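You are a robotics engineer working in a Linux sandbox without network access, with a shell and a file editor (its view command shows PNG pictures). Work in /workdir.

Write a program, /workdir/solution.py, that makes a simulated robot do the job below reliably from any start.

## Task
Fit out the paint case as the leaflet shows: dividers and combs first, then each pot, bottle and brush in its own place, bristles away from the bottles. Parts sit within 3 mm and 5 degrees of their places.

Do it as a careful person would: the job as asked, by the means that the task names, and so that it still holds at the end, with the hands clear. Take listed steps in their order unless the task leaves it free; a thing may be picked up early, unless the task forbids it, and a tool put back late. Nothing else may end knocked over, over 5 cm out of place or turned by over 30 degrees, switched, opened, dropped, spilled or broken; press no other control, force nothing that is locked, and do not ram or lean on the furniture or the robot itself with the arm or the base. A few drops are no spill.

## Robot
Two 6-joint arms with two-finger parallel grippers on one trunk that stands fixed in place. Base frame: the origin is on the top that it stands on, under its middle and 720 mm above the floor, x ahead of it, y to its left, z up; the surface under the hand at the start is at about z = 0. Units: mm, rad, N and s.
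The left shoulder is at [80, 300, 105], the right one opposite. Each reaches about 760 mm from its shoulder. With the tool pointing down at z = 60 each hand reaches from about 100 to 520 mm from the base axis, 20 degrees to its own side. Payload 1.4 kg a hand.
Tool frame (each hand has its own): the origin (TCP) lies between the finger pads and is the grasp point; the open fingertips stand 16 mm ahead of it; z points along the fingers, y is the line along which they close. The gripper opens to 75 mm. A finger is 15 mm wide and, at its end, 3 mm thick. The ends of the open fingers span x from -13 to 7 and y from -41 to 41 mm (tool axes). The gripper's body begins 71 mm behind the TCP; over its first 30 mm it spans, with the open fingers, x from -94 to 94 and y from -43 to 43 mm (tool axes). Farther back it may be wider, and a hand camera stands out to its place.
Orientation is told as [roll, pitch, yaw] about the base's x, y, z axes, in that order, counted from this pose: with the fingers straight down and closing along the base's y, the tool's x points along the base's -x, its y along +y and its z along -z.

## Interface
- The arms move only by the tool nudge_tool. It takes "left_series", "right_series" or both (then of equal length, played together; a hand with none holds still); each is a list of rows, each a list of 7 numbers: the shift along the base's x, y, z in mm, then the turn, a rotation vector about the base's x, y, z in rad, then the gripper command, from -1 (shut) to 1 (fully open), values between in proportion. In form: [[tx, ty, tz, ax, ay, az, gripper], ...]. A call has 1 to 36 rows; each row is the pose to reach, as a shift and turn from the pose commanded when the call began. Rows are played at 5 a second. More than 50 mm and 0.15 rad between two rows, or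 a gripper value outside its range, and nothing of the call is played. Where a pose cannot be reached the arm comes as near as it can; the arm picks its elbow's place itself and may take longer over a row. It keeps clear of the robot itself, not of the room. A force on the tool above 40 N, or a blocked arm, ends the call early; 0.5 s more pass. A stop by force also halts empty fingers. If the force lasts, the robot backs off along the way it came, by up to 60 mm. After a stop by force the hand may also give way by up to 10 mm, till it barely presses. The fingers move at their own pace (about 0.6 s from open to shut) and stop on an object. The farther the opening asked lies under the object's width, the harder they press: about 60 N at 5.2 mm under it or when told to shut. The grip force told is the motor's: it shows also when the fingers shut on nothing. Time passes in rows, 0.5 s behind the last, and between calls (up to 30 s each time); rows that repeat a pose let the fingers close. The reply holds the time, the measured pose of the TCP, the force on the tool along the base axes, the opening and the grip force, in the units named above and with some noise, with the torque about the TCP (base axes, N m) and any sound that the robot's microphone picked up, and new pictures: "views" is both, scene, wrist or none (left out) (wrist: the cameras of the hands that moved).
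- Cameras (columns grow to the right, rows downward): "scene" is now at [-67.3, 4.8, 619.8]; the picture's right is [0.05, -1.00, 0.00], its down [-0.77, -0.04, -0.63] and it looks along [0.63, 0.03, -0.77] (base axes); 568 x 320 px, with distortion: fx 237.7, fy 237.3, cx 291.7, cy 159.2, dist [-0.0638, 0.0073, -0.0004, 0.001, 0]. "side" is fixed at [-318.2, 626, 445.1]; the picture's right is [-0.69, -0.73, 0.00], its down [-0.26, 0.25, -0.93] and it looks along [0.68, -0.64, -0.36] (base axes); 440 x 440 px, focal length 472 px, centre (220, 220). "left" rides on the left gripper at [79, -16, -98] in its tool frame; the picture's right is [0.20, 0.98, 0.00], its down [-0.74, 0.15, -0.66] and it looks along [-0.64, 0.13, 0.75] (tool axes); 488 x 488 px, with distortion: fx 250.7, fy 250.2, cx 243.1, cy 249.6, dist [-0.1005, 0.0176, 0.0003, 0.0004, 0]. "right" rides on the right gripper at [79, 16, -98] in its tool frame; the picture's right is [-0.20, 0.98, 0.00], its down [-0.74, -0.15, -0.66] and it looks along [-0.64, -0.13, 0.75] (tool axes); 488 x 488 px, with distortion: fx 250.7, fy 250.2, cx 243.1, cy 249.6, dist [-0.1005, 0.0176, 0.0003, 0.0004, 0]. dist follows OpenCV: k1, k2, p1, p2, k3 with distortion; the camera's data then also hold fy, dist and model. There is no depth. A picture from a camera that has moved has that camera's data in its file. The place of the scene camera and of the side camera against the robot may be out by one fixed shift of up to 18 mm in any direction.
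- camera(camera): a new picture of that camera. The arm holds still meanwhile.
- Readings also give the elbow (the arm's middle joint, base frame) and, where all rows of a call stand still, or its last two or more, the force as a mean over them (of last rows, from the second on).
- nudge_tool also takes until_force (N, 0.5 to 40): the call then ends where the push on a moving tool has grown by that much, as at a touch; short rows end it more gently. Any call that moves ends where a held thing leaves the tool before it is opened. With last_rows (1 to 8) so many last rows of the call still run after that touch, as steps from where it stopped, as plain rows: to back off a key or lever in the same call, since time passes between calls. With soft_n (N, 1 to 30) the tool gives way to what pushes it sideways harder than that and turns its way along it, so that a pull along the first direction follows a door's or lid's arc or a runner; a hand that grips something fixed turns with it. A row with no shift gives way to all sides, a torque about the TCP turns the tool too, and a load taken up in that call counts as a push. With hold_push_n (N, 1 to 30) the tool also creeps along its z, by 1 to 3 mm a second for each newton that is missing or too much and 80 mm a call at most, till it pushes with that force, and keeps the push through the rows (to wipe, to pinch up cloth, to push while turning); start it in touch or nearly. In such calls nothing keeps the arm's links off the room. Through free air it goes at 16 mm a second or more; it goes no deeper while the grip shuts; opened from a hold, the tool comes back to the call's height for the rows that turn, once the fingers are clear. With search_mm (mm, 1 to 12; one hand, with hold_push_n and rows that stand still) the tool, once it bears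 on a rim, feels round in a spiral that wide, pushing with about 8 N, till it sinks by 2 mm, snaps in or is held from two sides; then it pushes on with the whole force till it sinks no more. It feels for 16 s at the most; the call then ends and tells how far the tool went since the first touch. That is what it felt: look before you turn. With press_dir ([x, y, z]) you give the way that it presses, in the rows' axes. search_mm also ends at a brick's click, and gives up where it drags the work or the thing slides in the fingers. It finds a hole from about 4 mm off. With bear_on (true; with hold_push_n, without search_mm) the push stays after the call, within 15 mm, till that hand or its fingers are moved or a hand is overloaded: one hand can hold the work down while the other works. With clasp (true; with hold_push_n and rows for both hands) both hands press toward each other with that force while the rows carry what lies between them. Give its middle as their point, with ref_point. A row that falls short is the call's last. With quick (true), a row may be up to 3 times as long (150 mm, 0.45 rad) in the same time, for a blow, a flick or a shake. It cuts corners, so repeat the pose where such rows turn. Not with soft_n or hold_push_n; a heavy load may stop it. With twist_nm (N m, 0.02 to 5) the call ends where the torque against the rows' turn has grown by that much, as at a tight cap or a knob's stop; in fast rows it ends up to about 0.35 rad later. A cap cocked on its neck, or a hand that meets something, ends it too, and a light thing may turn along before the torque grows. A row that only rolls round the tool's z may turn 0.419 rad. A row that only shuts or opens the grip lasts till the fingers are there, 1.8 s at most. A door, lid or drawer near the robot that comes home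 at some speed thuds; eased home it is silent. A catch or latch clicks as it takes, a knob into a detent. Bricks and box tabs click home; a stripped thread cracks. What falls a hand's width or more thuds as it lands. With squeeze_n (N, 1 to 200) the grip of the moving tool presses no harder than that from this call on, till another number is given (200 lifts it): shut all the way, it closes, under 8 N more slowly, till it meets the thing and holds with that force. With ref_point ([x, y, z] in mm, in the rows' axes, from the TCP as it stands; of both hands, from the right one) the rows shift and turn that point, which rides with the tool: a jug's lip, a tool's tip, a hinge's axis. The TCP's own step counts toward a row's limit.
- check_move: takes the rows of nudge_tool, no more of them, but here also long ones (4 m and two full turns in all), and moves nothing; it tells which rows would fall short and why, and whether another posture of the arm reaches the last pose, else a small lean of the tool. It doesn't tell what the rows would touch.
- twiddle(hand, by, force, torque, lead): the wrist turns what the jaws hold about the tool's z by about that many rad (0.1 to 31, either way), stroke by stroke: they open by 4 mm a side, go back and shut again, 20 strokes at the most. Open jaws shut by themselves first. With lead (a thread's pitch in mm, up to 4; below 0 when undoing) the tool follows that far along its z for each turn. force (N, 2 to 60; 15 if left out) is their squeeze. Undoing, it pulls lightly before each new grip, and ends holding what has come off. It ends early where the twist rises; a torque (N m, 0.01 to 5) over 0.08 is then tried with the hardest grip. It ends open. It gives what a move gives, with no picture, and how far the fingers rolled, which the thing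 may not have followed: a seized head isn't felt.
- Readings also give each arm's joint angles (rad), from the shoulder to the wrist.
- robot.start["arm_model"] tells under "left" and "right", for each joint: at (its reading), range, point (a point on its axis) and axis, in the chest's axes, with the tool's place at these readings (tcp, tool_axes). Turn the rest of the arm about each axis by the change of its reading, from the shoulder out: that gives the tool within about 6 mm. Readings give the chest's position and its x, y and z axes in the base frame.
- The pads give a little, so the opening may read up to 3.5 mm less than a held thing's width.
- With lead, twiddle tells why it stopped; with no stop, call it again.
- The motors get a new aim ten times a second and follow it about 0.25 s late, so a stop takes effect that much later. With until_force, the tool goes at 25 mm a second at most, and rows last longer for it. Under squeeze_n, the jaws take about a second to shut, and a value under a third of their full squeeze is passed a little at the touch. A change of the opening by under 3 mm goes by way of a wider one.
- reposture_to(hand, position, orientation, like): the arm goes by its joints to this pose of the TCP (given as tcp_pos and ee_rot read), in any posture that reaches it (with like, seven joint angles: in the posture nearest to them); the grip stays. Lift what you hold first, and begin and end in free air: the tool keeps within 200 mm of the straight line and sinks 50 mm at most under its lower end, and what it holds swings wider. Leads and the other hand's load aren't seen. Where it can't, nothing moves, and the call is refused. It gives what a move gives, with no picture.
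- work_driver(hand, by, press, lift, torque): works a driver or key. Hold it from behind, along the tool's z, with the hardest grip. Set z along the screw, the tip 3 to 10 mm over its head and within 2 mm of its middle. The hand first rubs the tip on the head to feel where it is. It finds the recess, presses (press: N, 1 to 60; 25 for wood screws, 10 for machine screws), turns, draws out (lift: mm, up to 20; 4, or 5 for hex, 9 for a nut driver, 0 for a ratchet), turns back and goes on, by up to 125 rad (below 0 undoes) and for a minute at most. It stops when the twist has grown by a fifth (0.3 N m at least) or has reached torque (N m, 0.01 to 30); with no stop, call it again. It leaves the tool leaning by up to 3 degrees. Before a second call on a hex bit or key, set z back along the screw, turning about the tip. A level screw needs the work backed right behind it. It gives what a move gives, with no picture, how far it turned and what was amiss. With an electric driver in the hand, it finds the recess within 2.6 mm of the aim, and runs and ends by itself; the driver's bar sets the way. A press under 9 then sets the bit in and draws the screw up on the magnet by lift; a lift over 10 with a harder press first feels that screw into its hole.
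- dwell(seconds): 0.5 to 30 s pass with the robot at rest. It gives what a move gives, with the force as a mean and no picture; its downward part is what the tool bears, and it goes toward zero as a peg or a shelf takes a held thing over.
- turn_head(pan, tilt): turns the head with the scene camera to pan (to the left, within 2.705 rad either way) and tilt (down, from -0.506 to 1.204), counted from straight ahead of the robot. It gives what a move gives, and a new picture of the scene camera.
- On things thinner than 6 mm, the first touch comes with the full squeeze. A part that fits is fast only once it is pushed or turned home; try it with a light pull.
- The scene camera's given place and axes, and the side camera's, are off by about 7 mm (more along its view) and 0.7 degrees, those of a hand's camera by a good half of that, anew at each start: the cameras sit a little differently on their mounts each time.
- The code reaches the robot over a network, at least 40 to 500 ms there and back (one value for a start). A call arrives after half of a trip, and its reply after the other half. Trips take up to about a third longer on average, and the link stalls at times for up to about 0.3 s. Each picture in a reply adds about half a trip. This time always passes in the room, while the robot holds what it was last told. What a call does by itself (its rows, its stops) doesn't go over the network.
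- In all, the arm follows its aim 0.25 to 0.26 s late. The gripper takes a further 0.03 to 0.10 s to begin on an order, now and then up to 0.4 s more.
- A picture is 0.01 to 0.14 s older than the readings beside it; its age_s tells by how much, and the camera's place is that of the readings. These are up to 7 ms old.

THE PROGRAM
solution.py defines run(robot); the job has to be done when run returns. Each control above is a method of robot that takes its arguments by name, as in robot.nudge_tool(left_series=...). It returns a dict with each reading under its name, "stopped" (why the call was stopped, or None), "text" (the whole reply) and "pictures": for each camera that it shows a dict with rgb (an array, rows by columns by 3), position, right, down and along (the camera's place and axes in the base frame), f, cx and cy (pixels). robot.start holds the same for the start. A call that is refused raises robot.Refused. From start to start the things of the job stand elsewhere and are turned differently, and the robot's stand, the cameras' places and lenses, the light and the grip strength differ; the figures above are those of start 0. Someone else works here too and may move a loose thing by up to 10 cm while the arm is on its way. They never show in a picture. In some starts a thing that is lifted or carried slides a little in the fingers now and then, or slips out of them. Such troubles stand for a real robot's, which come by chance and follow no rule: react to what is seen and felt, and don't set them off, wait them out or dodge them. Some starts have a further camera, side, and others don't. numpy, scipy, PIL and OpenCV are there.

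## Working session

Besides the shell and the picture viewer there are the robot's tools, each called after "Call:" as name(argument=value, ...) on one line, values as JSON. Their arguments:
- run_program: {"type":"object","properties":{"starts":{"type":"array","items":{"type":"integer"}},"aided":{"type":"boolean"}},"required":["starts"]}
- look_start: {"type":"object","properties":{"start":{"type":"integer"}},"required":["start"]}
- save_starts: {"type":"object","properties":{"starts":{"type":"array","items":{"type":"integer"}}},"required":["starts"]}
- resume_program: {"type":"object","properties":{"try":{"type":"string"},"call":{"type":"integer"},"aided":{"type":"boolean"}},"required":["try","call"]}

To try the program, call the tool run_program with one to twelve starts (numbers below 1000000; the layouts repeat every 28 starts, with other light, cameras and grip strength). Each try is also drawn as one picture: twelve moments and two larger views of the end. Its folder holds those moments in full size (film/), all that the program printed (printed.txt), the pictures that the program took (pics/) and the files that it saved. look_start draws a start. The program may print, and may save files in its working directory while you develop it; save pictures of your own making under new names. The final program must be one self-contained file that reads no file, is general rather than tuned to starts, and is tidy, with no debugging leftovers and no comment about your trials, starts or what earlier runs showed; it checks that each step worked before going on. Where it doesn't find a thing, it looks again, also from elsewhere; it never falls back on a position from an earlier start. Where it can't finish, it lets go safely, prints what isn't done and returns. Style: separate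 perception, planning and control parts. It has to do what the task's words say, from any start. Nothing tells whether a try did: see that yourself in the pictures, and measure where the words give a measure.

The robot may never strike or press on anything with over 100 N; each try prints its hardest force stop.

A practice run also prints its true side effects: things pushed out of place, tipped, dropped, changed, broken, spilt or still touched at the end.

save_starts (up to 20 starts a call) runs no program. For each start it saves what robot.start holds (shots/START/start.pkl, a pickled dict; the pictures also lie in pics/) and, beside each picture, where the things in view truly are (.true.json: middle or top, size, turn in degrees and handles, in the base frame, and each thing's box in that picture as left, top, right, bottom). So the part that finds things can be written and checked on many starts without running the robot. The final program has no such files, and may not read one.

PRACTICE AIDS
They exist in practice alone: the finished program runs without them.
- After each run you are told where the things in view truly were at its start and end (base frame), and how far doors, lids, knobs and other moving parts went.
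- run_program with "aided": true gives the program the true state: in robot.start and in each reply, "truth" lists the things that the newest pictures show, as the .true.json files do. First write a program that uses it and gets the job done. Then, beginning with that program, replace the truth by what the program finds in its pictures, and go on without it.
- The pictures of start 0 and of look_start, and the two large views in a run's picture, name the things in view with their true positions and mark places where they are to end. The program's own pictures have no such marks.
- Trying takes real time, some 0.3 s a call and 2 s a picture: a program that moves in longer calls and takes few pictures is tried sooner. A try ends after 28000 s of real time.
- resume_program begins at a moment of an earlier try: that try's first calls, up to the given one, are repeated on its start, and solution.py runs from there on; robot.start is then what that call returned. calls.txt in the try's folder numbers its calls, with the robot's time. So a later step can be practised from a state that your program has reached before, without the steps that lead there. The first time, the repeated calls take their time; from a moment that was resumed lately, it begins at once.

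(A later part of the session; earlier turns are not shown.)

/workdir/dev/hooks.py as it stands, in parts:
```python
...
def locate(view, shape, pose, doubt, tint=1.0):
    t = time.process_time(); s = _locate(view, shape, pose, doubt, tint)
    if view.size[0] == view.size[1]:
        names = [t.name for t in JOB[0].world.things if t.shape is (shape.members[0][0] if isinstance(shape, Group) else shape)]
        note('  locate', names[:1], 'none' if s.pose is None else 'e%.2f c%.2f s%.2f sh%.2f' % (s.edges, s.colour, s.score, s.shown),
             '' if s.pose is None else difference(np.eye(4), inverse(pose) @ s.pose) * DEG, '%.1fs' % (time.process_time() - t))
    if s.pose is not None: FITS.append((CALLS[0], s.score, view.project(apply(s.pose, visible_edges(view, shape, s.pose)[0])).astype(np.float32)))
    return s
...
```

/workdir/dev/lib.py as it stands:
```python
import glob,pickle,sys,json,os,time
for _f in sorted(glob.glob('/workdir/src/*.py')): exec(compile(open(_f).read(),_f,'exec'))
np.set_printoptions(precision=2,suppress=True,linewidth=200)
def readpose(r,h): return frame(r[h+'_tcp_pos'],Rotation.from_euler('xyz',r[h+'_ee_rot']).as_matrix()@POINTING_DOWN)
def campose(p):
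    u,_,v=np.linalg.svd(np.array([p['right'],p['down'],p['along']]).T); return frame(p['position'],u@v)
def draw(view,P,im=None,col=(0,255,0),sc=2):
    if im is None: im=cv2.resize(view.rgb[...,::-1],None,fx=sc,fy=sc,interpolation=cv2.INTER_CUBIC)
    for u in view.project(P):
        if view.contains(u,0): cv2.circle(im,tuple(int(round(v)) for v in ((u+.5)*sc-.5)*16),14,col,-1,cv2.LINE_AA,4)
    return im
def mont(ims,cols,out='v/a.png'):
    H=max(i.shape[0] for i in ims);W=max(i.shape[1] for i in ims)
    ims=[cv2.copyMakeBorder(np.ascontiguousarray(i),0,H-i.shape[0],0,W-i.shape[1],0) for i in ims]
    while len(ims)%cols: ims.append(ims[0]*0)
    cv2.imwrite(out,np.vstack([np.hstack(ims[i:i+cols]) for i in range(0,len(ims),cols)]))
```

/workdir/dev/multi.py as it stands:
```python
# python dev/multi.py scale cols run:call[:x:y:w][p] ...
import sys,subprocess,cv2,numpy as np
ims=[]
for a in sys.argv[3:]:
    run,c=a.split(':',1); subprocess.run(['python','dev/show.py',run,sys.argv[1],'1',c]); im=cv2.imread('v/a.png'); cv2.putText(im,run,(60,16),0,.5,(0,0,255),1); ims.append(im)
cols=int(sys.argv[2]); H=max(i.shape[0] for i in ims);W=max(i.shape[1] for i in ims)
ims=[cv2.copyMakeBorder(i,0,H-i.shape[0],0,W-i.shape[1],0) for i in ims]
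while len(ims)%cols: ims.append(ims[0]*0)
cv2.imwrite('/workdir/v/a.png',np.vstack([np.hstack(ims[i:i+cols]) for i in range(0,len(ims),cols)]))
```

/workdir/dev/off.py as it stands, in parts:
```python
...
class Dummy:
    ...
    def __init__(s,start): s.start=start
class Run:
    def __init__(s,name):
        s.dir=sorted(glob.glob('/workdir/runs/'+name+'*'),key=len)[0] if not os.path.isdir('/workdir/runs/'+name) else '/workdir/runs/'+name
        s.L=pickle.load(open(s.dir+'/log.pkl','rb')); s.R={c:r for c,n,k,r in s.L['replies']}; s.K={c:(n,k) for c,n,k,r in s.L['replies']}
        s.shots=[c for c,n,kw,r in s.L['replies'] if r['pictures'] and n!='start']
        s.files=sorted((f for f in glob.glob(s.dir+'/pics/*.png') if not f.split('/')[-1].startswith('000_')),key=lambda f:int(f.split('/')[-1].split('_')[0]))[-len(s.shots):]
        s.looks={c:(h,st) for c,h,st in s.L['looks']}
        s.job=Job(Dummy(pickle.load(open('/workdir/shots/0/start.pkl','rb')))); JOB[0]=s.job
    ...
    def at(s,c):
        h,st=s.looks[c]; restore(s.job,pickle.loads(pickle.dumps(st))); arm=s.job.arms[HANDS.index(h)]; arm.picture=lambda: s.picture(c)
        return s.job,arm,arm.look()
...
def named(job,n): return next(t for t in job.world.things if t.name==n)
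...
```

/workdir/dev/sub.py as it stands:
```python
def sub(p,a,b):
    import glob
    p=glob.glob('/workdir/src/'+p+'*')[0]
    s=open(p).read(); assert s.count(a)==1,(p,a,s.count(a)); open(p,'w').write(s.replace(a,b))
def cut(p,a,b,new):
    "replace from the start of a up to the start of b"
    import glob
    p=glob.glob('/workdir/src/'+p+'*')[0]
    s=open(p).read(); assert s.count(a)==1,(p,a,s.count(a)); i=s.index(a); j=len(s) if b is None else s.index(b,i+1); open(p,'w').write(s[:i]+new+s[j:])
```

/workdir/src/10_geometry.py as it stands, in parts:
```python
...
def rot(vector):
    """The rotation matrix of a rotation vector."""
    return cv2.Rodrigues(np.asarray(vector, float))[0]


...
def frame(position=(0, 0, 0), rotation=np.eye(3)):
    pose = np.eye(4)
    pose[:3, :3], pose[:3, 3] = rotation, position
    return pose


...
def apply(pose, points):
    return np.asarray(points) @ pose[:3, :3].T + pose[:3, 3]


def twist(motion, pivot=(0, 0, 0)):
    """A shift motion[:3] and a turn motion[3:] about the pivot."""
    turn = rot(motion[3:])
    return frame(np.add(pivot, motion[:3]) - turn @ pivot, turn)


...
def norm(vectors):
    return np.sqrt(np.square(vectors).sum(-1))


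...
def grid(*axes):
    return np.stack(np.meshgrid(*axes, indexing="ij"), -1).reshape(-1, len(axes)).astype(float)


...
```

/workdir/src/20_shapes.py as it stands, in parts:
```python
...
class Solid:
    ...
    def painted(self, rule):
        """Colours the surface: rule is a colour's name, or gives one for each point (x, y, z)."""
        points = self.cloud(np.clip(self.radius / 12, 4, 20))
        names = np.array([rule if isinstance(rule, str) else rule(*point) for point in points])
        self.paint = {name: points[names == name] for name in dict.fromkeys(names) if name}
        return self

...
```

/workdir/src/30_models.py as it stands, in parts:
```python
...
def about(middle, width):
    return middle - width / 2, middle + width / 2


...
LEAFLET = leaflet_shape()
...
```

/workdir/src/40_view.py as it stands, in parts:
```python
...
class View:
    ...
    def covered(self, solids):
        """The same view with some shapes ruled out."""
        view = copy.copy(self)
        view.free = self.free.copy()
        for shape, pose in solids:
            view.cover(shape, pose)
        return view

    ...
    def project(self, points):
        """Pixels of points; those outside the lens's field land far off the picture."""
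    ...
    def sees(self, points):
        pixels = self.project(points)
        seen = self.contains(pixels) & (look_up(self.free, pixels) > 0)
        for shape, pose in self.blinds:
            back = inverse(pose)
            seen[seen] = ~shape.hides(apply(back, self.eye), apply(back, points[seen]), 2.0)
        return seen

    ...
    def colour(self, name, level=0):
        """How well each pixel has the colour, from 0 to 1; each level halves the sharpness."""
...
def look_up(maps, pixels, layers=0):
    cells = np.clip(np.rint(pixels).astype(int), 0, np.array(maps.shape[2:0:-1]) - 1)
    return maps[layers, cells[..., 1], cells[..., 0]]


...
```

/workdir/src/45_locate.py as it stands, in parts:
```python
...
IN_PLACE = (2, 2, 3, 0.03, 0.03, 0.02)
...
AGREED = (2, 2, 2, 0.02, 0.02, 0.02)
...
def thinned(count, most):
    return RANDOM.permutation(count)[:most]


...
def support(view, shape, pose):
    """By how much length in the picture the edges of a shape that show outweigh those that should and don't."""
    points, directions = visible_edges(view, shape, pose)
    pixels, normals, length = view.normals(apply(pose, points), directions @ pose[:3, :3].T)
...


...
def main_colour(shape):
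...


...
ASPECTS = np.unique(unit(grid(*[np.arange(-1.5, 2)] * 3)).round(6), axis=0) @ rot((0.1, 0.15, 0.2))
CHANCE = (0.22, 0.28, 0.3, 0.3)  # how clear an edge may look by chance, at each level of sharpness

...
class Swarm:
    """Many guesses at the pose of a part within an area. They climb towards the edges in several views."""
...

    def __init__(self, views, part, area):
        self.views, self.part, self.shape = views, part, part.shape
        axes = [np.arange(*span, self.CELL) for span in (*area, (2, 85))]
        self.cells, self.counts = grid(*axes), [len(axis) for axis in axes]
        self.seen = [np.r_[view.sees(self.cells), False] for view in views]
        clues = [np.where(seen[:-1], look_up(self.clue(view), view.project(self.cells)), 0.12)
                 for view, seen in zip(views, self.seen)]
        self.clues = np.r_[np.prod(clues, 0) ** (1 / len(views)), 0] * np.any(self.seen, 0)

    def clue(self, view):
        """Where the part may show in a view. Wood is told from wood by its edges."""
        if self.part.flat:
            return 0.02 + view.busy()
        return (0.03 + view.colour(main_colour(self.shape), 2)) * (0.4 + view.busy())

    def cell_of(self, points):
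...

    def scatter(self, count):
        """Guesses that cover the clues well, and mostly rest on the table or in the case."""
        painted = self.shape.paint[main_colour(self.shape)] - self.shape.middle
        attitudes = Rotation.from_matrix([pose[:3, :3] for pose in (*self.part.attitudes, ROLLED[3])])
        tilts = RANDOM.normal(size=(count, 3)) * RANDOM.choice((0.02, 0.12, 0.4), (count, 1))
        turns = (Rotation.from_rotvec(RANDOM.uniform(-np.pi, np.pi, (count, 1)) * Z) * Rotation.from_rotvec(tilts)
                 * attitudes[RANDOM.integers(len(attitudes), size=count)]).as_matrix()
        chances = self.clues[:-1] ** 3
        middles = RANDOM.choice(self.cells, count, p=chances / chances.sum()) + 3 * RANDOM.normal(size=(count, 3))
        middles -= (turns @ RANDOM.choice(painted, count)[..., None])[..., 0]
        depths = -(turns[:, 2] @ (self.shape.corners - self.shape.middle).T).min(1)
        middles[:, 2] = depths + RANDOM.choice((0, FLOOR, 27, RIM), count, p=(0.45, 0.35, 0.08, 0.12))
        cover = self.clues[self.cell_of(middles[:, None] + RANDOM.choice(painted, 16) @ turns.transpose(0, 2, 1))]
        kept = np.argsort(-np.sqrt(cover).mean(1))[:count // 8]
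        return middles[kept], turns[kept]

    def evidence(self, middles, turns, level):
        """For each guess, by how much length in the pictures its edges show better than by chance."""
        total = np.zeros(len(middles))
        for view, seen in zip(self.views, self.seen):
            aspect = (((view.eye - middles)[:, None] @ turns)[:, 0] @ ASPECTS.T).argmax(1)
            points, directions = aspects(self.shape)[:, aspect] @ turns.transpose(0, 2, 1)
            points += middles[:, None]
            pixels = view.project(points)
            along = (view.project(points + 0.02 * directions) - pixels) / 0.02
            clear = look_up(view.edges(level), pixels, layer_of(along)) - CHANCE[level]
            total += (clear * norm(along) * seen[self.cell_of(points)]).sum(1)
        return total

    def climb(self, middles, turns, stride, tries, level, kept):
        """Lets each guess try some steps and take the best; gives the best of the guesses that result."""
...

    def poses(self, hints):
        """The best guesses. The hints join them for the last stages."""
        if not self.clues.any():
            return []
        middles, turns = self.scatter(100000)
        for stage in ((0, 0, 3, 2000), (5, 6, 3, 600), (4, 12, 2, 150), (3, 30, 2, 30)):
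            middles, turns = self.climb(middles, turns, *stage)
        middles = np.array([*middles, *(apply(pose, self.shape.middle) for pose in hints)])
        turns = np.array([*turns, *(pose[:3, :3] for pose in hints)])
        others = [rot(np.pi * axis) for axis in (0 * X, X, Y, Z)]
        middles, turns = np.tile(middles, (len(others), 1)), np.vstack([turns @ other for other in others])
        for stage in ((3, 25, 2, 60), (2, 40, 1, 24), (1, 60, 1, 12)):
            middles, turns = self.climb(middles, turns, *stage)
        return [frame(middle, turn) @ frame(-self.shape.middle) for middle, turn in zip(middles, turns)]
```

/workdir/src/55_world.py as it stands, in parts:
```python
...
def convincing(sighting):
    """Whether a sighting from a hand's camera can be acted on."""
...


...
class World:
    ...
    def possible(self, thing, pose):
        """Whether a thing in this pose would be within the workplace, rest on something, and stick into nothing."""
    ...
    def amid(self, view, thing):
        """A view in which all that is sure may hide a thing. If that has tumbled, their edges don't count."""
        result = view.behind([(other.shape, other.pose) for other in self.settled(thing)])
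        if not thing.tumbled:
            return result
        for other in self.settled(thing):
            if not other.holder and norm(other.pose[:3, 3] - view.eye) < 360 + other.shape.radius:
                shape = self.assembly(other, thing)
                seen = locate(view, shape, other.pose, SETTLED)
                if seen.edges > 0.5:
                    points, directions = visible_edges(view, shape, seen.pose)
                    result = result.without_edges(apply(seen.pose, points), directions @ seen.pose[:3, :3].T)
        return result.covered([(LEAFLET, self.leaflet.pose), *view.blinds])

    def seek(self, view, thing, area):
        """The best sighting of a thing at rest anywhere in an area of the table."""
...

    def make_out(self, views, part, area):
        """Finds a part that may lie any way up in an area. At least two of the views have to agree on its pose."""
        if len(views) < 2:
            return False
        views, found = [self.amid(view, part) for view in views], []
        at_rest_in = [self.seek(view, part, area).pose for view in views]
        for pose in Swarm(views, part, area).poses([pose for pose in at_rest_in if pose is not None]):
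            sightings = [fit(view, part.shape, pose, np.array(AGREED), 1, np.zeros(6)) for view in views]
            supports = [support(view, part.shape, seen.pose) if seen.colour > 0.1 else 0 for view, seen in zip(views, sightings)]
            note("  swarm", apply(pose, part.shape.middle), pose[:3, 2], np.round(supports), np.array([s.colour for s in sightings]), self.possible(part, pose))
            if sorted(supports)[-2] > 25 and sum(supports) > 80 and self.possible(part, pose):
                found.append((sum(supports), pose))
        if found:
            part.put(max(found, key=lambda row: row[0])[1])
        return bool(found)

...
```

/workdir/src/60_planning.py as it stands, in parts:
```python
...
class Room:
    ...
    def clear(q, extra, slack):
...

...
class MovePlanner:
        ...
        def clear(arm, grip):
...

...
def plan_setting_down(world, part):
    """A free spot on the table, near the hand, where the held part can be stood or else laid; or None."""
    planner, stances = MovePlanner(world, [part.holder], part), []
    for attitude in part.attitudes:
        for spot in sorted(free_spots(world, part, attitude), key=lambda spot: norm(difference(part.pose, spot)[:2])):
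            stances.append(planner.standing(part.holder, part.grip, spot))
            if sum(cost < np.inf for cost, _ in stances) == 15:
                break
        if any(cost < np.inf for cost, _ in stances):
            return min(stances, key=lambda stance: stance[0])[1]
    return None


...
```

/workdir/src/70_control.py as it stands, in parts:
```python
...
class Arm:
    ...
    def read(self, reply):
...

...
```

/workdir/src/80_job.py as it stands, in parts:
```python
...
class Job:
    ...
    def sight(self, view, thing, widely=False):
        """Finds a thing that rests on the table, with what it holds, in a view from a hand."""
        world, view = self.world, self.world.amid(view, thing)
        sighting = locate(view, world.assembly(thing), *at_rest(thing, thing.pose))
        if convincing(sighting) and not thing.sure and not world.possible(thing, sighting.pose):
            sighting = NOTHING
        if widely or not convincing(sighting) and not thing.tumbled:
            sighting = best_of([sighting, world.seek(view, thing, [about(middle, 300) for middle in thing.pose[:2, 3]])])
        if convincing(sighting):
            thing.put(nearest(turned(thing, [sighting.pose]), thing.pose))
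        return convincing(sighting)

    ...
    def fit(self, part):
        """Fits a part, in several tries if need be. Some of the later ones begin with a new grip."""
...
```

View /workdir/v/a.png

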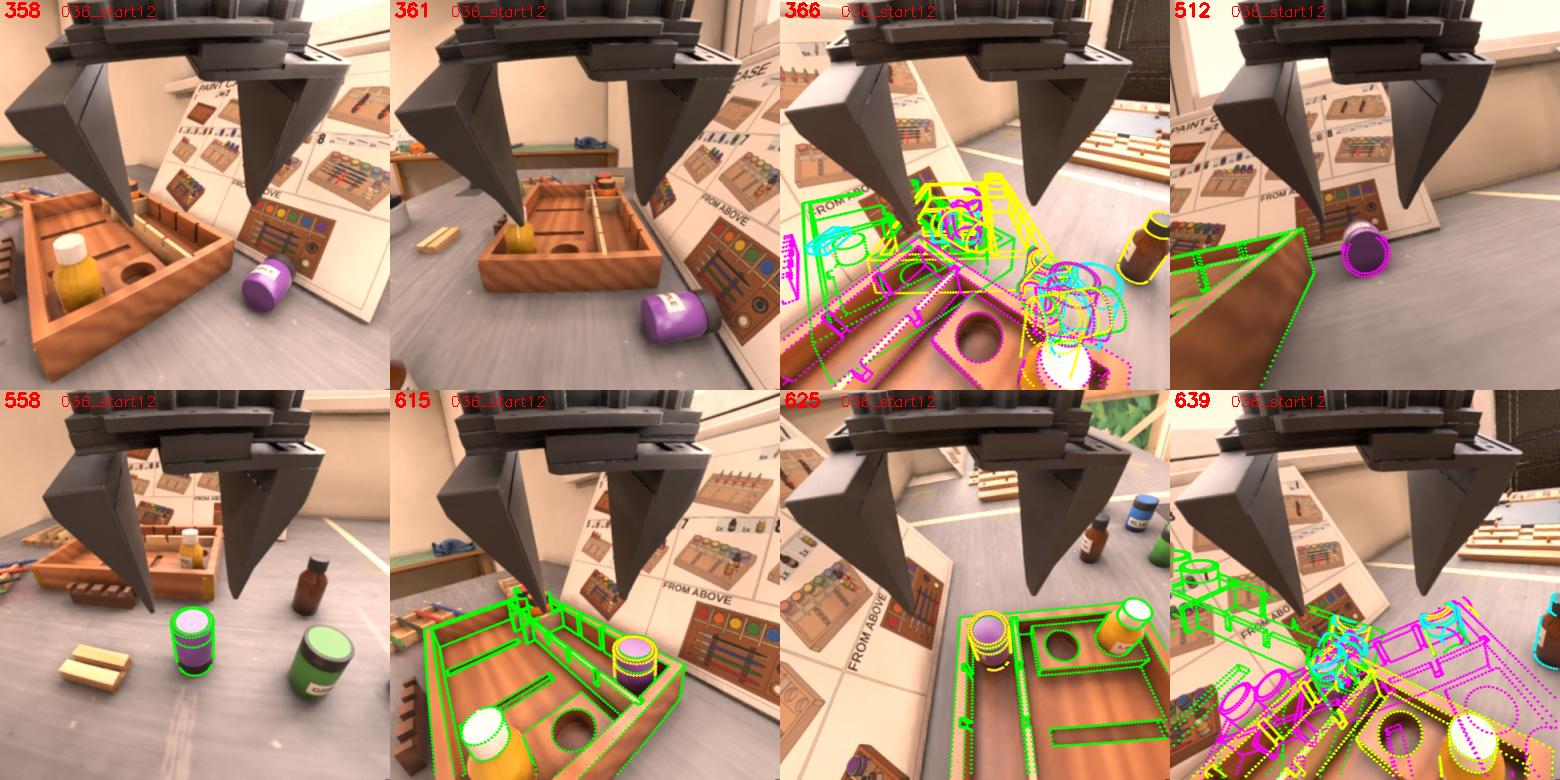

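```bash
cd /workdir; grep -E "swarm" runs/036_start19/log.txt | awk '$1==200 || $1==343' | cut -c1-150 | sed -n '1,5p;13,17p'; python dev/multi.py 0.8 4 036_start19:194p 036_start19:197p 036_start19:200p 036_start19:343p 2>&1 | tail -3; python - <<'EOF'
import glob,re,numpy as np
# colour of the sighting that precedes each grip of a pot / bottle
for kind in ('pot','bottle'):
    rows=[]
    for f in glob.glob('/workdir/runs/03[16]_*/log.txt'):
        last=None
        for l in open(f):
            m=re.match(r"(\d+)\s+locate \['(\w+) %s'\] e([\d.]+) c(-?[\d.]+) s(-?[\d.]+) sh([\d.]+)"%kind,l)
            if m: last=(float(m[4]),float(m[3]),float(m[5]),float(m[6]),m[2],f.split('/')[-2],m[1])
            elif 'locate' in l: last=None
            if 'at grip' in l and last: rows.append(last); last=None
    rows.sort(); print(kind,len(rows),np.percentile([r[0] for r in rows],[5,25,50])); [print('  ',r) for r in rows[:12]]
EOF
```

```text
200   swarm [452.55 273.38  40.77] [-0.2   0.96 -0.17] [-4. -0.  0.] [ 0.11  0.25 -0.07] True
200   swarm [438.41 279.21  42.11] [ 0.04  1.   -0.05] [ -8. -11.   0.] [0.21 0.23 0.09] True
200   swarm [459.49 273.31  32.88] [-0.17  0.98 -0.12] [-17.  -7.   0.] [0.2  0.24 0.02] True
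200   swarm [450.66 273.53  45.14] [-0.15  0.98 -0.12] [-12.  -6.   0.] [ 0.12  0.27 -0.01] True
200   swarm [436.29 279.35  48.52] [ 0.03  0.99 -0.11] [0 0 0] [0.   0.   0.06] True
343   swarm [448.05 296.35  52.75] [ 0.75 -0.02  0.66] [ 6. 34. 38.] [0.68 0.63 0.63] True
343   swarm [446.9  296.73  52.42] [ 0.81 -0.03  0.58] [ 8. 38. 58.] [0.59 0.59 0.66] True
343   swarm [448.1  296.7   51.83] [ 0.79 -0.02  0.62] [ 8. 42. 63.] [0.59 0.64 0.63] True
343   swarm [447.69 296.44  52.38] [ 0.79 -0.01  0.61] [ 7. 46. 66.] [0.56 0.61 0.62] True
343   swarm [450.3  297.66  52.45] [ 0.69 -0.05  0.72] [-0. -3.  2.] [0.74 0.65 0.7 ] True
pot 118 [0.3485 0.4825 0.57  ]
   (0.2, 0.6, 1.22, 1.0, 'purple', '036_start12', '558')
   (0.26, 0.65, 1.34, 1.0, 'orange', '036_start16', '347')
   (0.31, 0.63, 0.69, 0.65, 'red', '036_start12', '210')
   (0.32, 0.67, 1.42, 1.0, 'red', '036_start13', '239')
   (0.32, 0.96, 1.2, 0.68, 'purple', '036_start13', '649')
   (0.34, 0.61, 1.36, 1.0, 'purple', '036_start12', '589')
   (0.35, 0.88, 1.62, 1.0, 'orange', '036_start15', '734')
   (0.38, 0.91, 1.72, 1.0, 'orange', '031_start35', '308')
   (0.38, 0.95, 1.26, 0.97, 'orange', '036_start15', '648')
   (0.4, 0.93, 1.76, 1.0, 'orange', '036_start14', '474')
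   (0.42, 0.87, 1.29, 0.92, 'red', '036_start14', '321')
   (0.42, 0.91, 1.8, 1.0, 'yellow', '031_start30', '341')
bottle 33 [0.43 0.49 0.6 ]
   (0.34, 0.82, 1.36, 1.0, 'oil', '031_start33', '502')
   (0.4, 0.86, 1.53, 1.0, 'brown', '036_start13', '484')
   (0.45, 0.88, 1.64, 1.0, 'brown', '031_start31', '523')
   (0.45, 0.92, 0.99, 0.39, 'oil', '036_start15', '799')
   (0.46, 0.84, 1.66, 1.0, 'oil', '031_start37', '556')
   (0.46, 0.95, 1.73, 1.0, 'brown', '031_start33', '480')
   (0.48, 0.93, 1.76, 1.0, 'oil', '031_start32', '689')
   (0.48, 0.94, 1.69, 1.0, 'brown', '036_start13', '309')
   (0.49, 0.94, 1.72, 1.0, 'brown', '031_start35', '439')
   (0.49, 0.94, 1.74, 1.0, 'brown', '036_start13', '522')
   (0.52, 0.95, 1.8, 1.0, 'oil', '036_start15', '764')
   (0.55, 0.83, 1.63, 1.0, 'brown', '031_start36', '456')
```

View /workdir/v/a.png

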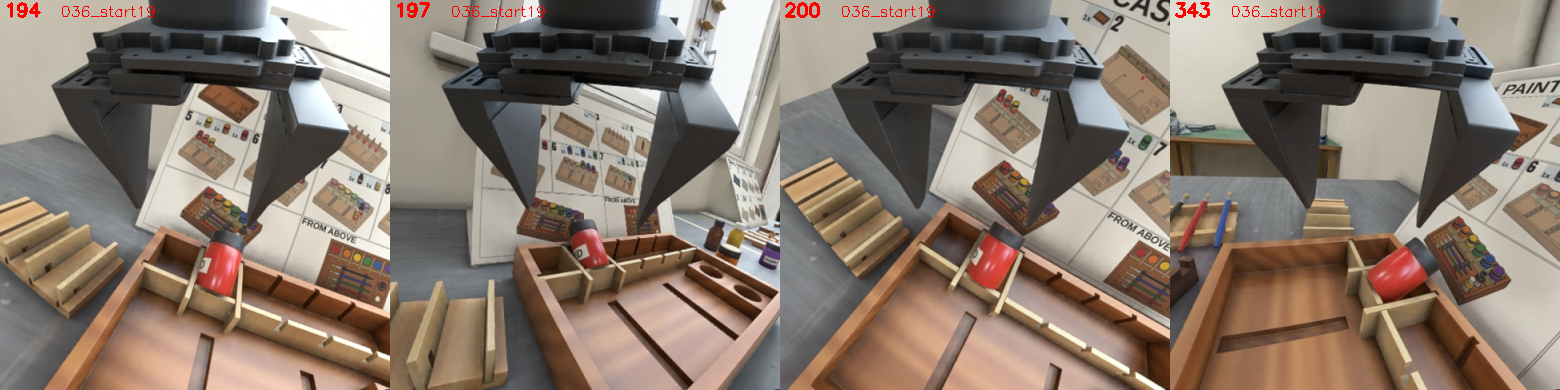

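```bash
cd /workdir; python - <<'EOF'
exec(open('dev/off.py').read())
for s in (12,13,14,15,16,19):
    r=Run('036_start%d'%s); last={}
    for c in sorted(r.R):
        for x in r.R[c].get('truth') or []:
            if 'pot' in x['name'] or 'bottle' in x['name']: last[x['name']]=x
    print(s,[(n,x.get('tilt')) for n,x in last.items() if x.get('tilt',0)>2], [n for n in last if 'bottle' in n])
    log=open(r.dir+'/log.txt').read().split('\n'); print('   views of make_out:',[(l.split('made out ')[1][:10].strip(),[c for c in r.shots if c<=int(l.split()[0])][-3:]) for l in log if 'made out' in l])
EOF
```

```text
12 [('purple paint pot', 180)] ['oil bottle']
   views of make_out: [('red pot Tr', [194, 197, 201]), ('orange pot', [283, 286, 290]), ('purple pot', [358, 361, 366]), ('purple pot', [633, 636, 639]), ('purple pot', [708, 712, 715])]
13 [('red paint pot', 180)] ['oil bottle']
   views of make_out: [('red pot Tr', [201, 204, 207]), ('orange pot', [274, 278, 281]), ('brown bott', [323, 326, 329]), ('purple pot', [594, 598, 602])]
14 [] ['oil bottle']
   views of make_out: [('red pot Tr', [312, 315, 318]), ('orange pot', [366, 369, 372]), ('brown bott', [516, 520, 523]), ('brown bott', [534, 539, 543]), ('yellow pot', [624, 627, 631])]
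15 [] ['oil bottle']
   views of make_out: [('red pot Tr', [421, 426, 429]), ('red pot Tr', [449, 452, 456]), ('orange pot', [622, 626, 629]), ('oil bottle', [785, 788, 791]), ('purple pot', [843, 846, 849]), ('purple pot', [869, 872, 877])]
16 [('orange paint pot', 180)] ['oil bottle']
   views of make_out: [('red pot Tr', [218, 222, 226]), ('orange pot', [309, 312, 315])]
19 [] ['oil bottle']
   views of make_out: [('red pot Fa', [194, 197, 200]), ('red pot Tr', [334, 338, 343])]
```

```bash
cd /workdir; cat > /tmp/ed.py <<'EOF'
exec(open('/workdir/dev/sub.py').read())
sub('55','return result.covered([(LEAFLET, self.leaflet.pose), *view.blinds])','return result.covered(view.blinds)')
cut('45','    def __init__(self, views, part, area):','    def clue(self','''    def __init__(self, views, part, area, backdrop):
        """The backdrop is a solid whose look gives no clues."""
        self.views, self.part, self.shape = views, part, part.shape
        axes = [np.arange(*span, self.CELL) for span in (*area, (2, 85))]
        self.cells, self.counts = grid(*axes), [len(axis) for axis in axes]
        self.seen = [np.r_[view.sees(self.cells), False] for view in views]
        clues = [np.where(view.covered([backdrop]).sees(self.cells), look_up(self.clue(view), view.project(self.cells)), 0.12)
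                 for view in views]
        self.clues = np.r_[np.prod(clues, 0) ** (1 / len(views)), 0] * np.any(self.seen, 0)

''')
cut('45','    def poses(self, hints):',None,'''    def poses(self, hints):
        """The best guesses, some for each half turn, as those differ little. The hints join them on the way."""
        if not self.clues.any():
            return []
        middles, turns = self.scatter(100000)
        for stage in ((0, 0, 3, 2000), (5, 6, 3, 600), (4, 12, 2, 150), (3, 30, 2, 30)):
            middles, turns = self.climb(middles, turns, *stage)
        middles = np.array([*middles, *(apply(pose, self.shape.middle) for pose in hints)])
        turns = np.array([*turns, *(pose[:3, :3] for pose in hints)])
        for stage in ((3, 25, 2, 24), (2, 40, 1, 10), (1, 40, 1, 4)):
            middles, turns = self.climb(middles, turns, *stage)
        flips = [rot(np.pi * axis) for axis in (0 * X, X, Y, Z)[:2 if self.part.turns > 1 else 4]]
        guesses = [self.climb(*self.climb(middles.copy(), turns @ flip, 2, 40, 1, 4), 1, 40, 1, 3) for flip in flips]
        return [frame(middle, turn) @ frame(-self.shape.middle) for group in guesses for middle, turn in zip(*group)]
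''')
cut('55','        views, found = [self.amid','        if found:','''        views, found = [self.amid(view, part) for view in views], []
        hints = [seen.pose for seen in (self.seek(view, part, area) for view in views) if seen.pose is not None]
        for pose in Swarm(views, part, area, (LEAFLET, self.leaflet.pose)).poses(hints):
            sightings = [fit(view, part.shape, pose, np.array(AGREED), 1, np.zeros(6)) for view in views]
            supports = [support(view, part.shape, seen.pose) if seen.colour > 0.1 else 0
                        for view, seen in zip(views, sightings)]
            note("  swarm", apply(pose, part.shape.middle), pose[:3, 2], np.round(supports), np.array([s.colour for s in sightings]), self.possible(part, pose))
            if sorted(supports)[-2] > 25 and sum(supports) > 80 and self.possible(part, pose):
                found.append((sum(supports) + 100 * part.round * sum(seen.colour for seen in sightings), pose))
''')
sub('80','''        if convincing(sighting) and not thing.sure and not world.possible''','''        if thing.kind == "pot" and sighting.pose is not None:
            flipped = sighting.pose @ twist(np.r_[0, 0, 0, np.pi * X], thing.shape.middle)
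            other_way = locate(view, thing.shape, flipped, IN_PLACE)
            sighting = other_way if other_way.score > sighting.score + 0.2 else sighting
        if convincing(sighting) and not thing.sure and not world.possible''')
EOF
python /tmp/ed.py; cat > dev/lodged.py <<'EOF'
exec(open('dev/off.py').read())
CASES=[('034_start12','comb 1',(902,919,945)),('034_start14','short divider 2',(595,598)),('034_start13','long divider',(130,133)),('034_start14','comb 1',(1055,1118,1122)),('034_start15','long divider',(132,144)),('034_start12','short divider 2',(883,886)),
('036_start12','red pot',(194,197,201)),('036_start12','purple pot',(358,361,366)),('036_start12','purple pot',(633,636,639)),('036_start13','red pot',(201,204,207)),('036_start13','purple pot',(594,598,602)),('036_start14','brown bottle',(516,520,523)),
('036_start15','red pot',(449,452,456)),('036_start15','oil bottle',(785,788,791)),('036_start15','purple pot',(843,846,849)),('036_start16','orange pot',(309,312,315)),('036_start19','red pot',(194,197,200)),('036_start14','red pot',(312,315,318))]
if len(sys.argv)>2: CASES=[CASES[int(k)] for k in sys.argv[2].split(',')]
ims=[]; NOTES=[]
def note(*a): NOTES.append(a)
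for name,n,cs in CASES[int(sys.argv[1])::2]:
    r=Run(name); views=[]; t=time.time(); NOTES.clear()
    job,arm,view=r.at(cs[0]); centre=named(job,n).pose[:2,3].copy()
    for c in cs:
        job,arm,view=r.at(c); w=job.world; p=named(job,n); views.append(view)
    p.tumbled=True; p.sure=False
    T=[x for c in cs for x in r.R[c]['truth'] if n.split()[0] in x['name'] and n.split()[-1][:3] in x['name']+'1 2']
    ok=w.make_out(views,p,[about(x,400) for x in centre]); m=apply(p.pose,p.shape.middle)
    T=min(T,key=lambda x:norm(m-x['centre'])) if T else dict(centre=m*0)
    print(name,n,ok,'%.0fs'%(time.time()-t),'z',p.pose[:3,2],'tilt %.0f true'%np.degrees(np.arccos(p.pose[2,2])),T.get('tilt'), 'off',m-T['centre'])
    NOTES.sort(key=lambda a:-a[3].sum())
    for a in NOTES[:1]+[a for a in NOTES if a[2]@NOTES[0][2]<0][:1]: print('    ',*a[1:],flush=True)
EOF
export OMP_NUM_THREADS=1 OPENBLAS_NUM_THREADS=1; (python dev/lodged.py 0 > /tmp/a.txt 2>&1 &  python dev/lodged.py 1 > /tmp/b.txt 2>&1; wait); cat /tmp/a.txt /tmp/b.txt
```

```text
034_start12 comb 1 True 35s z [-0.74 -0.67  0.06] tilt 87 true 90 off [-0.12 -1.91  2.73]
     [362.88  33.09  20.73] [-0.74 -0.67  0.06] [39. 86. 76.] [0.11 0.12 0.48] True
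     [360.93  34.35  19.64] [ 0.73  0.68 -0.06] [  0.  22. -17.] [0.1  0.14 0.4 ] True
034_start13 long divider True 23s z [-1.   -0.02  0.02] tilt 89 true 90 off [-1.3  47.51 -1.79]
     [425.85 213.44  31.53] [ 1.    0.06 -0.02] [317. 251.] [0.85 0.81] False
     [425.51 213.16  31.92] [-1.   -0.07  0.02] [216. 199.] [0.77 0.77] False
034_start15 long divider True 26s z [ 0.48  0.07 -0.88] tilt 151 true 0 off [12.33  4.57 -2.58]
     [258.33 185.57  12.42] [ 0.48  0.07 -0.88] [288. 231.] [0.54 0.46] True
     [256.06 183.13  15.01] [-0.45 -0.06  0.89] [234. 255.] [0.43 0.47] True
036_start12 red pot True 31s z [-0.75 -0.01  0.66] tilt 49 true 52 off [ 1.49 -3.33 -0.34]
     [427.49 -77.33  50.66] [-0.75 -0.01  0.66] [ 86.  27. 164.] [0.35 0.32 0.51] True
     [427.11 -76.65  51.38] [ 0.76  0.04 -0.65] [49.  7. 29.] [0.41 0.39 0.43] True
036_start12 purple pot True 30s z [-0.08 -0.01 -1.  ] tilt 175 true 180 off [ 0.22 -1.85 -2.63]
     [ 433.19 -115.64   38.65] [-0.02  0.   -1.  ] [40. 45. 43.] [0.63 0.57 0.45] True
     [ 433.47 -115.71   39.  ] [0.01 0.01 1.  ] [-4.  7. -3.] [0.25 0.22 0.16] True
036_start13 purple pot True 34s z [-0.16 -0.99  0.  ] tilt 90 true 90 off [ 4.24 -0.34  1.6 ]
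     [357.68 -92.19  19.82] [-0.15 -0.99  0.01] [72. 70. 98.] [0.77 0.7  0.76] True
     [357.53 -91.34  20.91] [0.14 0.99 0.01] [79. 43. 75.] [0.45 0.34 0.44] True
036_start15 red pot True 37s z [0.07 0.81 0.58] tilt 55 true 54 off [4.65 3.61 0.33]
     [437.65 331.61  53.33] [0.07 0.81 0.58] [52. 75. 42.] [0.63 0.57 0.71] True
     [436.86 330.81  53.59] [-0.09 -0.81 -0.57] [25. 35. 17.] [0.38 0.56 0.33] True
036_start15 purple pot True 33s z [ 0.33 -0.94  0.03] tilt 88 true 90 off [1.5  0.54 1.69]
     [ 243.5  -224.46   19.69] [ 0.33 -0.94  0.03] [ 79. 102.  99.] [0.75 0.68 0.65] True
     [ 243.89 -224.23   19.12] [-0.35  0.94 -0.  ] [30. 60. 68.] [0.43 0.33 0.32] True
036_start19 red pot False 24s z [-0. -0.  1.] tilt 0 true 53 off [ -3.46  45.55 -12.01]
     [538.55 335.2   48.11] [-0.64  0.29 -0.71] [0 0 0] [0. 0. 0.] False
     [541.99 335.26  46.78] [ 0.57 -0.34  0.75] [0 0 0] [0. 0. 0.] False
034_start14 short divider 2 True 23s z [-0.72 -0.45  0.54] tilt 58 true 43 off [-1.96  3.3   5.96]
     [448.28 339.63  25.45] [-0.68 -0.5   0.54] [109.  82.] [0.62 0.58] True
     [450.13 337.53  24.45] [ 0.68  0.53 -0.51] [96. 76.] [0.62 0.6 ] True
034_start14 comb 1 True 28s z [-0.01  0.03  1.  ] tilt 2 true 0 off [ 1.32  0.44 -1.35]
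     [349.32  85.44  25.65] [-0.01  0.03  1.  ] [126. 101. 100.] [0.56 0.55 0.45] True
     [352.86  83.89  18.81] [-0.05  0.2  -0.98] [-42.  12.  -1.] [0.62 0.81 0.19] True
034_start12 short divider 2 True 23s z [-0.07  1.   -0.02] tilt 91 true 90 off [-5.35 -1.44  4.89]
     [490.65 178.56   7.89] [-0.07  1.   -0.02] [86. 90.] [0.9  0.93] True
     [490.01 178.31   8.16] [ 0.06 -1.    0.05] [58. 55.] [0.88 0.92] True
036_start12 purple pot True 33s z [ 1.    0.06 -0.02] tilt 91 true 90 off [-0.84 -2.19 -1.87]
     [ 462.92 -197.88   16.86] [-1.   -0.08 -0.  ] [23. 71. 53.] [0.35 0.13 0.24] True
     [ 463.16 -198.19   16.13] [ 1.    0.06 -0.02] [38. 62. 43.] [0.67 0.22 0.47] True
036_start13 red pot True 32s z [ 1.   -0.03  0.05] tilt 87 true 90 off [3.63 1.04 2.92]
     [462.59   2.    20.96] [-1.    0.02 -0.02] [61. 77. 64.] [0.26 0.27 0.3 ] True
     [463.37   1.72  21.18] [ 1.   -0.03  0.06] [65. 58. 61.] [0.66 0.71 0.76] True
036_start14 brown bottle True 34s z [0.94 0.34 0.02] tilt 89 true None off [ 428.35 -207.03   13.23]
     [ 428.35 -207.03   13.23] [0.94 0.34 0.02] [43. 35. 42.] [0.58 0.64 0.63] True
     [ 427.71 -206.31   11.77] [-0.93 -0.33  0.15] [  3. -32.  -9.] [0.26 0.37 0.33] True
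036_start15 oil bottle True 34s z [-0.33 -0.69  0.64] tilt 50 true 51 off [2.35 0.84 0.58]
     [290.35  96.84  55.58] [-0.33 -0.69  0.64] [79. 50. 75.] [0.51 0.5  0.5 ] True
     [286.36  99.61  54.6 ] [ 0.34  0.75 -0.57] [0 0 0] [0.01 0.03 0.05] True
036_start16 orange pot True 38s z [ 0.97 -0.26 -0.  ] tilt 90 true 90 off [0.49 0.46 0.48]
     [ 383.49 -222.54   18.48] [ 0.97 -0.26 -0.  ] [65. 37. 56.] [0.6  0.58 0.73] True
     [ 384.15 -222.3    18.67] [-0.97  0.24 -0.01] [35. 30. 56.] [0.25 0.23 0.33] True
036_start14 red pot False 27s z [ 0.01 -0.    1.  ] tilt 0 true 0 off [ 27.8   81.33 -31.41]
     [526.19 166.08  51.65] [-0.55  0.29 -0.78] [0 0 0] [0. 0. 0.] False
     [530.97 109.04  34.11] [ 0.36 -0.28  0.89] [0 0 0] [0. 0. 0.] True
```

```bash
cd /workdir; cat > /tmp/ed.py <<'EOF'
exec(open('/workdir/dev/sub.py').read())
sub('45','''        self.views, self.part, self.shape = views, part, part.shape
''','''        self.views, self.part, self.shape, self.colour = views, part, part.shape, main_colour(part.shape)
        self.painted = self.shape.paint[self.colour] - self.shape.middle
        self.spots = self.painted[thinned(len(self.painted), 20)]
''')
sub('45','view.colour(main_colour(self.shape), 2)','view.colour(self.colour, 2)')
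sub('45','''        painted = self.shape.paint[main_colour(self.shape)] - self.shape.middle
        attitudes''','''        attitudes''')
sub('45','RANDOM.choice(painted, count)','RANDOM.choice(self.painted, count)')
sub('45','RANDOM.choice(painted, 16) @ turns','self.spots @ turns')
sub('45','''        """For each guess, by how much length in the pictures its edges show better than by chance."""
        total = np.zeros(len(middles))
''','''        """For each guess, by how much its edges and its colour show better than by chance."""
        total, spots = np.zeros(len(middles)), middles[:, None] + self.spots @ turns.transpose(0, 2, 1)
''')
sub('45','''            total += (clear * norm(along) * seen[self.cell_of(points)]).sum(1)
''','''            total += (clear * norm(along) * seen[self.cell_of(points)]).sum(1)
            match = look_up(view.colour(self.colour, min(level, 1)), view.project(spots)) - 0.35
            total += (40 if self.part.flat else 100) * (match * seen[self.cell_of(spots)]).mean(1)
''')
EOF
python /tmp/ed.py; sed -i 's/    for a in NOTES\[:1\]+.*/    for a in NOTES[:1]: print("    ",*a[1:],flush=True)/' dev/lodged.py
export OMP_NUM_THREADS=1 OPENBLAS_NUM_THREADS=1; (python dev/lodged.py 0 > /tmp/a.txt 2>&1 &  python dev/lodged.py 1 > /tmp/b.txt 2>&1; wait); cat /tmp/a.txt /tmp/b.txt | grep -A1 -E "False |Trace|long|comb|short|start19|14 red" | cut -c1-150; grep -E "pot|bottle" /tmp/a.txt /tmp/b.txt | cut -d: -f2
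```

```text
034_start12 comb 1 True 35s z [-0.71 -0.7   0.06] tilt 87 true 90 off [-1.02 -2.26  2.4 ]
     [361.98  32.74  20.4 ] [-0.71 -0.7   0.06] [ 40.  84. 112.] [0.13 0.16 0.49] True
034_start13 long divider True 23s z [-1.   -0.    0.06] tilt 86 true 90 off [ 3.82  3.03 -0.38]
     [424.4  213.46  32.93] [ 1.    0.03 -0.05] [310. 257.] [0.84 0.82] False
034_start15 long divider True 27s z [-0.37 -0.04  0.93] tilt 22 true 0 off [10.98  2.17 -2.49]
     [256.98 183.17  12.51] [-0.37 -0.04  0.93] [319. 246.] [0.58 0.48] True
--
036_start19 red pot False 24s z [-0. -0.  1.] tilt 0 true 53 off [ -3.46  45.55 -12.01]
     [449.38 295.47  36.29] [ 0.35 -0.37 -0.86] [  2.  -7. -33.] [0.69 0.57 0.69] True
034_start14 short divider 2 True 23s z [-0.72 -0.39  0.58] tilt 55 true 43 off [-1.68  2.71  5.09]
     [448.32 339.71  25.09] [-0.72 -0.39  0.58] [104.  80.] [0.64 0.58] True
034_start14 comb 1 False 27s z [ 0.88  0.   -0.47] tilt 118 true 0 off [ 69.05 -90.94  34.17]
     [509.97 151.51  32.75] [ 0.83 -0.05 -0.56] [ 3. -7. 48.] [0.41 0.33 0.52] False
034_start12 short divider 2 True 25s z [-0.07  1.   -0.05] tilt 93 true 90 off [-4.92 -1.2   4.59]
     [491.08 178.8    7.59] [-0.07  1.   -0.05] [80. 83.] [0.89 0.93] True
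--
036_start14 red pot False 28s z [ 0.01 -0.    1.  ] tilt 0 true 0 off [ 27.8   81.33 -31.41]
     [403.99  70.74  71.29] [ 0.07 -0.06 -1.  ] [ 8. 20.  6.] [0.38 0.27 0.31] True
036_start12 red pot True 31s z [-0.76 -0.01  0.64] tilt 50 true 52 off [ 0.68 -2.46 -0.21]
036_start12 purple pot True 26s z [ 0.02 -0.02 -1.  ] tilt 178 true 180 off [ 1.07 -1.33 -0.15]
036_start13 purple pot True 26s z [-0.17 -0.98  0.05] tilt 87 true 90 off [ 4.45 -0.53  1.8 ]
036_start15 red pot True 33s z [0.06 0.79 0.62] tilt 52 true 54 off [ 5.87  4.32 -1.3 ]
036_start15 purple pot True 29s z [ 0.33 -0.94  0.05] tilt 87 true 90 off [2.01 0.18 0.65]
036_start19 red pot False 24s z [-0. -0.  1.] tilt 0 true 53 off [ -3.46  45.55 -12.01]
036_start12 purple pot True 33s z [ 1.    0.09 -0.01] tilt 90 true 90 off [-0.85 -1.94 -1.87]
036_start13 red pot True 30s z [1.   0.   0.05] tilt 87 true 90 off [3.97 2.11 4.62]
036_start14 brown bottle True 25s z [0.94 0.34 0.01] tilt 90 true None off [ 430.03 -206.9    12.39]
036_start15 oil bottle True 33s z [-0.35 -0.71  0.61] tilt 52 true 51 off [1.92 1.09 2.15]
036_start16 orange pot True 29s z [ 0.97 -0.26  0.01] tilt 89 true 90 off [ 1.74  0.09 -0.97]
036_start14 red pot False 28s z [ 0.01 -0.    1.  ] tilt 0 true 0 off [ 27.8   81.33 -31.41]
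```

```bash
cd /workdir; cat > /tmp/ed.py <<'EOF'
exec(open('/workdir/dev/sub.py').read())
cut('45','    def __init__(self, views, part, area, backdrop):','    def clue(self','''    def __init__(self, views, part, area):
        self.views, self.part, self.shape, self.colour = views, part, part.shape, main_colour(part.shape)
        self.painted = self.shape.paint[self.colour] - self.shape.middle
        self.spots = self.painted[thinned(len(self.painted), 20)]
        axes = [np.arange(*span, self.CELL) for span in (*area, (2, 100))]
        self.cells, self.counts = grid(*axes), [len(axis) for axis in axes]
        self.seen = [np.r_[view.sees(self.cells), False] for view in views]
        clues = [np.where(seen[:-1], look_up(self.clue(view), view.project(self.cells)), 0.12)
                 for view, seen in zip(views, self.seen)]
        self.clues = np.r_[np.prod(clues, 0) ** (1 / len(views)), 0] * np.any(self.seen, 0)

''')
sub('55','for pose in Swarm(views, part, area, (LEAFLET, self.leaflet.pose)).poses(hints):','for pose in Swarm([view.covered([(LEAFLET, self.leaflet.pose)]) for view in views], part, area).poses(hints):')
sub('45','(40 if self.part.flat else 100) *','TINT *')
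sub('45','CHANCE = (','TINT = float(os.environ.get("TINT", 40))\nCHANCE = (')
EOF
python /tmp/ed.py; export OMP_NUM_THREADS=1 OPENBLAS_NUM_THREADS=1; sed -i 's/CASES\[int(sys.argv\[1\])::2\]/(CASES[int(sys.argv[1])::2] if sys.argv[1]!="-" else CASES)/' dev/lodged.py
(TINT=0 python dev/lodged.py - 0,3,16,16,17,17,6,7,9,12 > /tmp/a.txt 2>&1 &  TINT=50 python dev/lodged.py - 0,3,16,16,17,17,6,7,9,12 > /tmp/b.txt 2>&1; wait); cat /tmp/a.txt /tmp/b.txt | cut -c1-150
```

```text
034_start12 comb 1 True 27s z [-0.75 -0.66  0.04] tilt 88 true 90 off [ 0.66 -2.74  2.27]
     [363.66  32.26  20.27] [-0.75 -0.66  0.04] [ 54.  91. 108.] [0.12 0.15 0.51] True
034_start14 comb 1 True 20s z [-0.05  0.03  1.  ] tilt 3 true 0 off [ 2.87  1.4  -2.98]
     [350.87  86.4   24.02] [-0.05  0.03  1.  ] [100.  87.  54.] [0.55 0.57 0.43] True
036_start19 red pot False 27s z [-0. -0.  1.] tilt 0 true 53 off [ -3.46  45.55 -12.01]
     [434.91 292.18  29.64] [ 0.17 -0.   -0.98] [-28.  -2. -34.] [0.5  0.4  0.43] True
036_start19 red pot False 24s z [-0. -0.  1.] tilt 0 true 53 off [ -3.46  45.55 -12.01]
     [441.15 289.03  28.5 ] [ 0.82 -0.06  0.57] [-4. -5. -2.] [0.17 0.16 0.35] True
036_start14 red pot True 29s z [0.03 0.01 1.  ] tilt 2 true 0 off [ 1.17  2.34 -0.29]
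     [405.17  69.34  69.71] [0.03 0.01 1.  ] [90. 57. 80.] [0.42 0.33 0.47] True
036_start14 red pot True 31s z [-0.01  0.03  1.  ] tilt 2 true 0 off [ 0.38  2.41 -0.49]
     [404.38  69.41  69.51] [-0.01  0.03  1.  ] [80. 52. 94.] [0.48 0.37 0.45] True
036_start12 red pot True 31s z [-0.78  0.02  0.62] tilt 52 true 52 off [ 1.28 -2.91 -0.2 ]
     [427.28 -76.91  50.8 ] [-0.78  0.02  0.62] [ 81.  38. 131.] [0.35 0.32 0.46] True
036_start12 purple pot True 34s z [ 1.    0.09 -0.01] tilt 91 true 90 off [-1.4  -2.14 -1.97]
     [ 462.6  -198.14   16.03] [ 1.    0.09 -0.01] [42. 83. 51.] [0.63 0.21 0.52] True
036_start13 red pot True 35s z [ 1.   -0.03  0.06] tilt 86 true 90 off [3.32 2.6  4.8 ]
     [462.33   3.08  22.25] [-1.    0.06 -0.03] [72. 70. 58.] [0.25 0.28 0.31] True
036_start15 red pot True 34s z [0.04 0.79 0.61] tilt 53 true 54 off [4.36 3.5  0.75]
     [437.36 331.5   53.75] [0.04 0.79 0.61] [68. 77. 41.] [0.48 0.58 0.69] True
034_start12 comb 1 True 30s z [-0.74 -0.67  0.01] tilt 89 true 90 off [ 0.76 -1.98  2.46]
     [363.76  33.02  20.46] [-0.74 -0.67  0.01] [  0.  92. 116.] [0.06 0.16 0.51] True
034_start14 comb 1 True 20s z [-0.08 -0.01  1.  ] tilt 5 true 0 off [ 3.63  2.2  -3.03]
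     [351.63  87.2   23.97] [-0.08 -0.01  1.  ] [79. 70. -8.] [0.56 0.54 0.42] True
036_start19 red pot False 28s z [-0. -0.  1.] tilt 0 true 53 off [ -3.46  45.55 -12.01]
     [442.33 296.01  31.68] [-0.38 -0.07 -0.92] [ -5.   2. -17.] [0.85 0.79 0.76] True
036_start19 red pot False 24s z [-0. -0.  1.] tilt 0 true 53 off [ -3.46  45.55 -12.01]
     [447.37 289.5   31.63] [ 0.56 -0.08 -0.83] [ -6.  -9. -16.] [0.52 0.27 0.65] True
036_start14 red pot True 30s z [-0.02  0.    1.  ] tilt 1 true 0 off [ 2.97 -0.58 -1.39]
     [406.97  66.42  68.61] [-0.02  0.    1.  ] [80. 52. 94.] [0.5  0.36 0.49] True
036_start14 red pot True 31s z [-0.01  0.02  1.  ] tilt 1 true 0 off [1.3  2.04 0.05]
     [405.3   69.04  70.05] [-0.01  0.02  1.  ] [77. 55. 86.] [0.44 0.35 0.47] True
036_start12 red pot True 31s z [-0.77 -0.01  0.64] tilt 51 true 52 off [ 1.76 -2.84 -0.03]
     [427.76 -76.84  50.97] [-0.77 -0.01  0.64] [ 85.  25. 166.] [0.34 0.32 0.5 ] True
036_start12 purple pot True 34s z [ 0.99  0.1  -0.04] tilt 92 true 90 off [-1.65 -2.14 -2.03]
     [ 462.35 -198.14   15.97] [ 0.99  0.1  -0.04] [34. 53. 46.] [0.65 0.2  0.52] True
036_start13 red pot True 35s z [ 1.   -0.04  0.06] tilt 86 true 90 off [4.39 0.49 3.01]
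     [463.39   1.49  21.01] [ 1.   -0.04  0.06] [53. 74. 60.] [0.63 0.69 0.74] True
036_start15 red pot True 32s z [0.03 0.78 0.62] tilt 52 true 54 off [ 3.35  4.52 -0.28]
     [436.35 332.52  52.72] [0.03 0.78 0.62] [70. 63. 40.] [0.49 0.61 0.66] True
```

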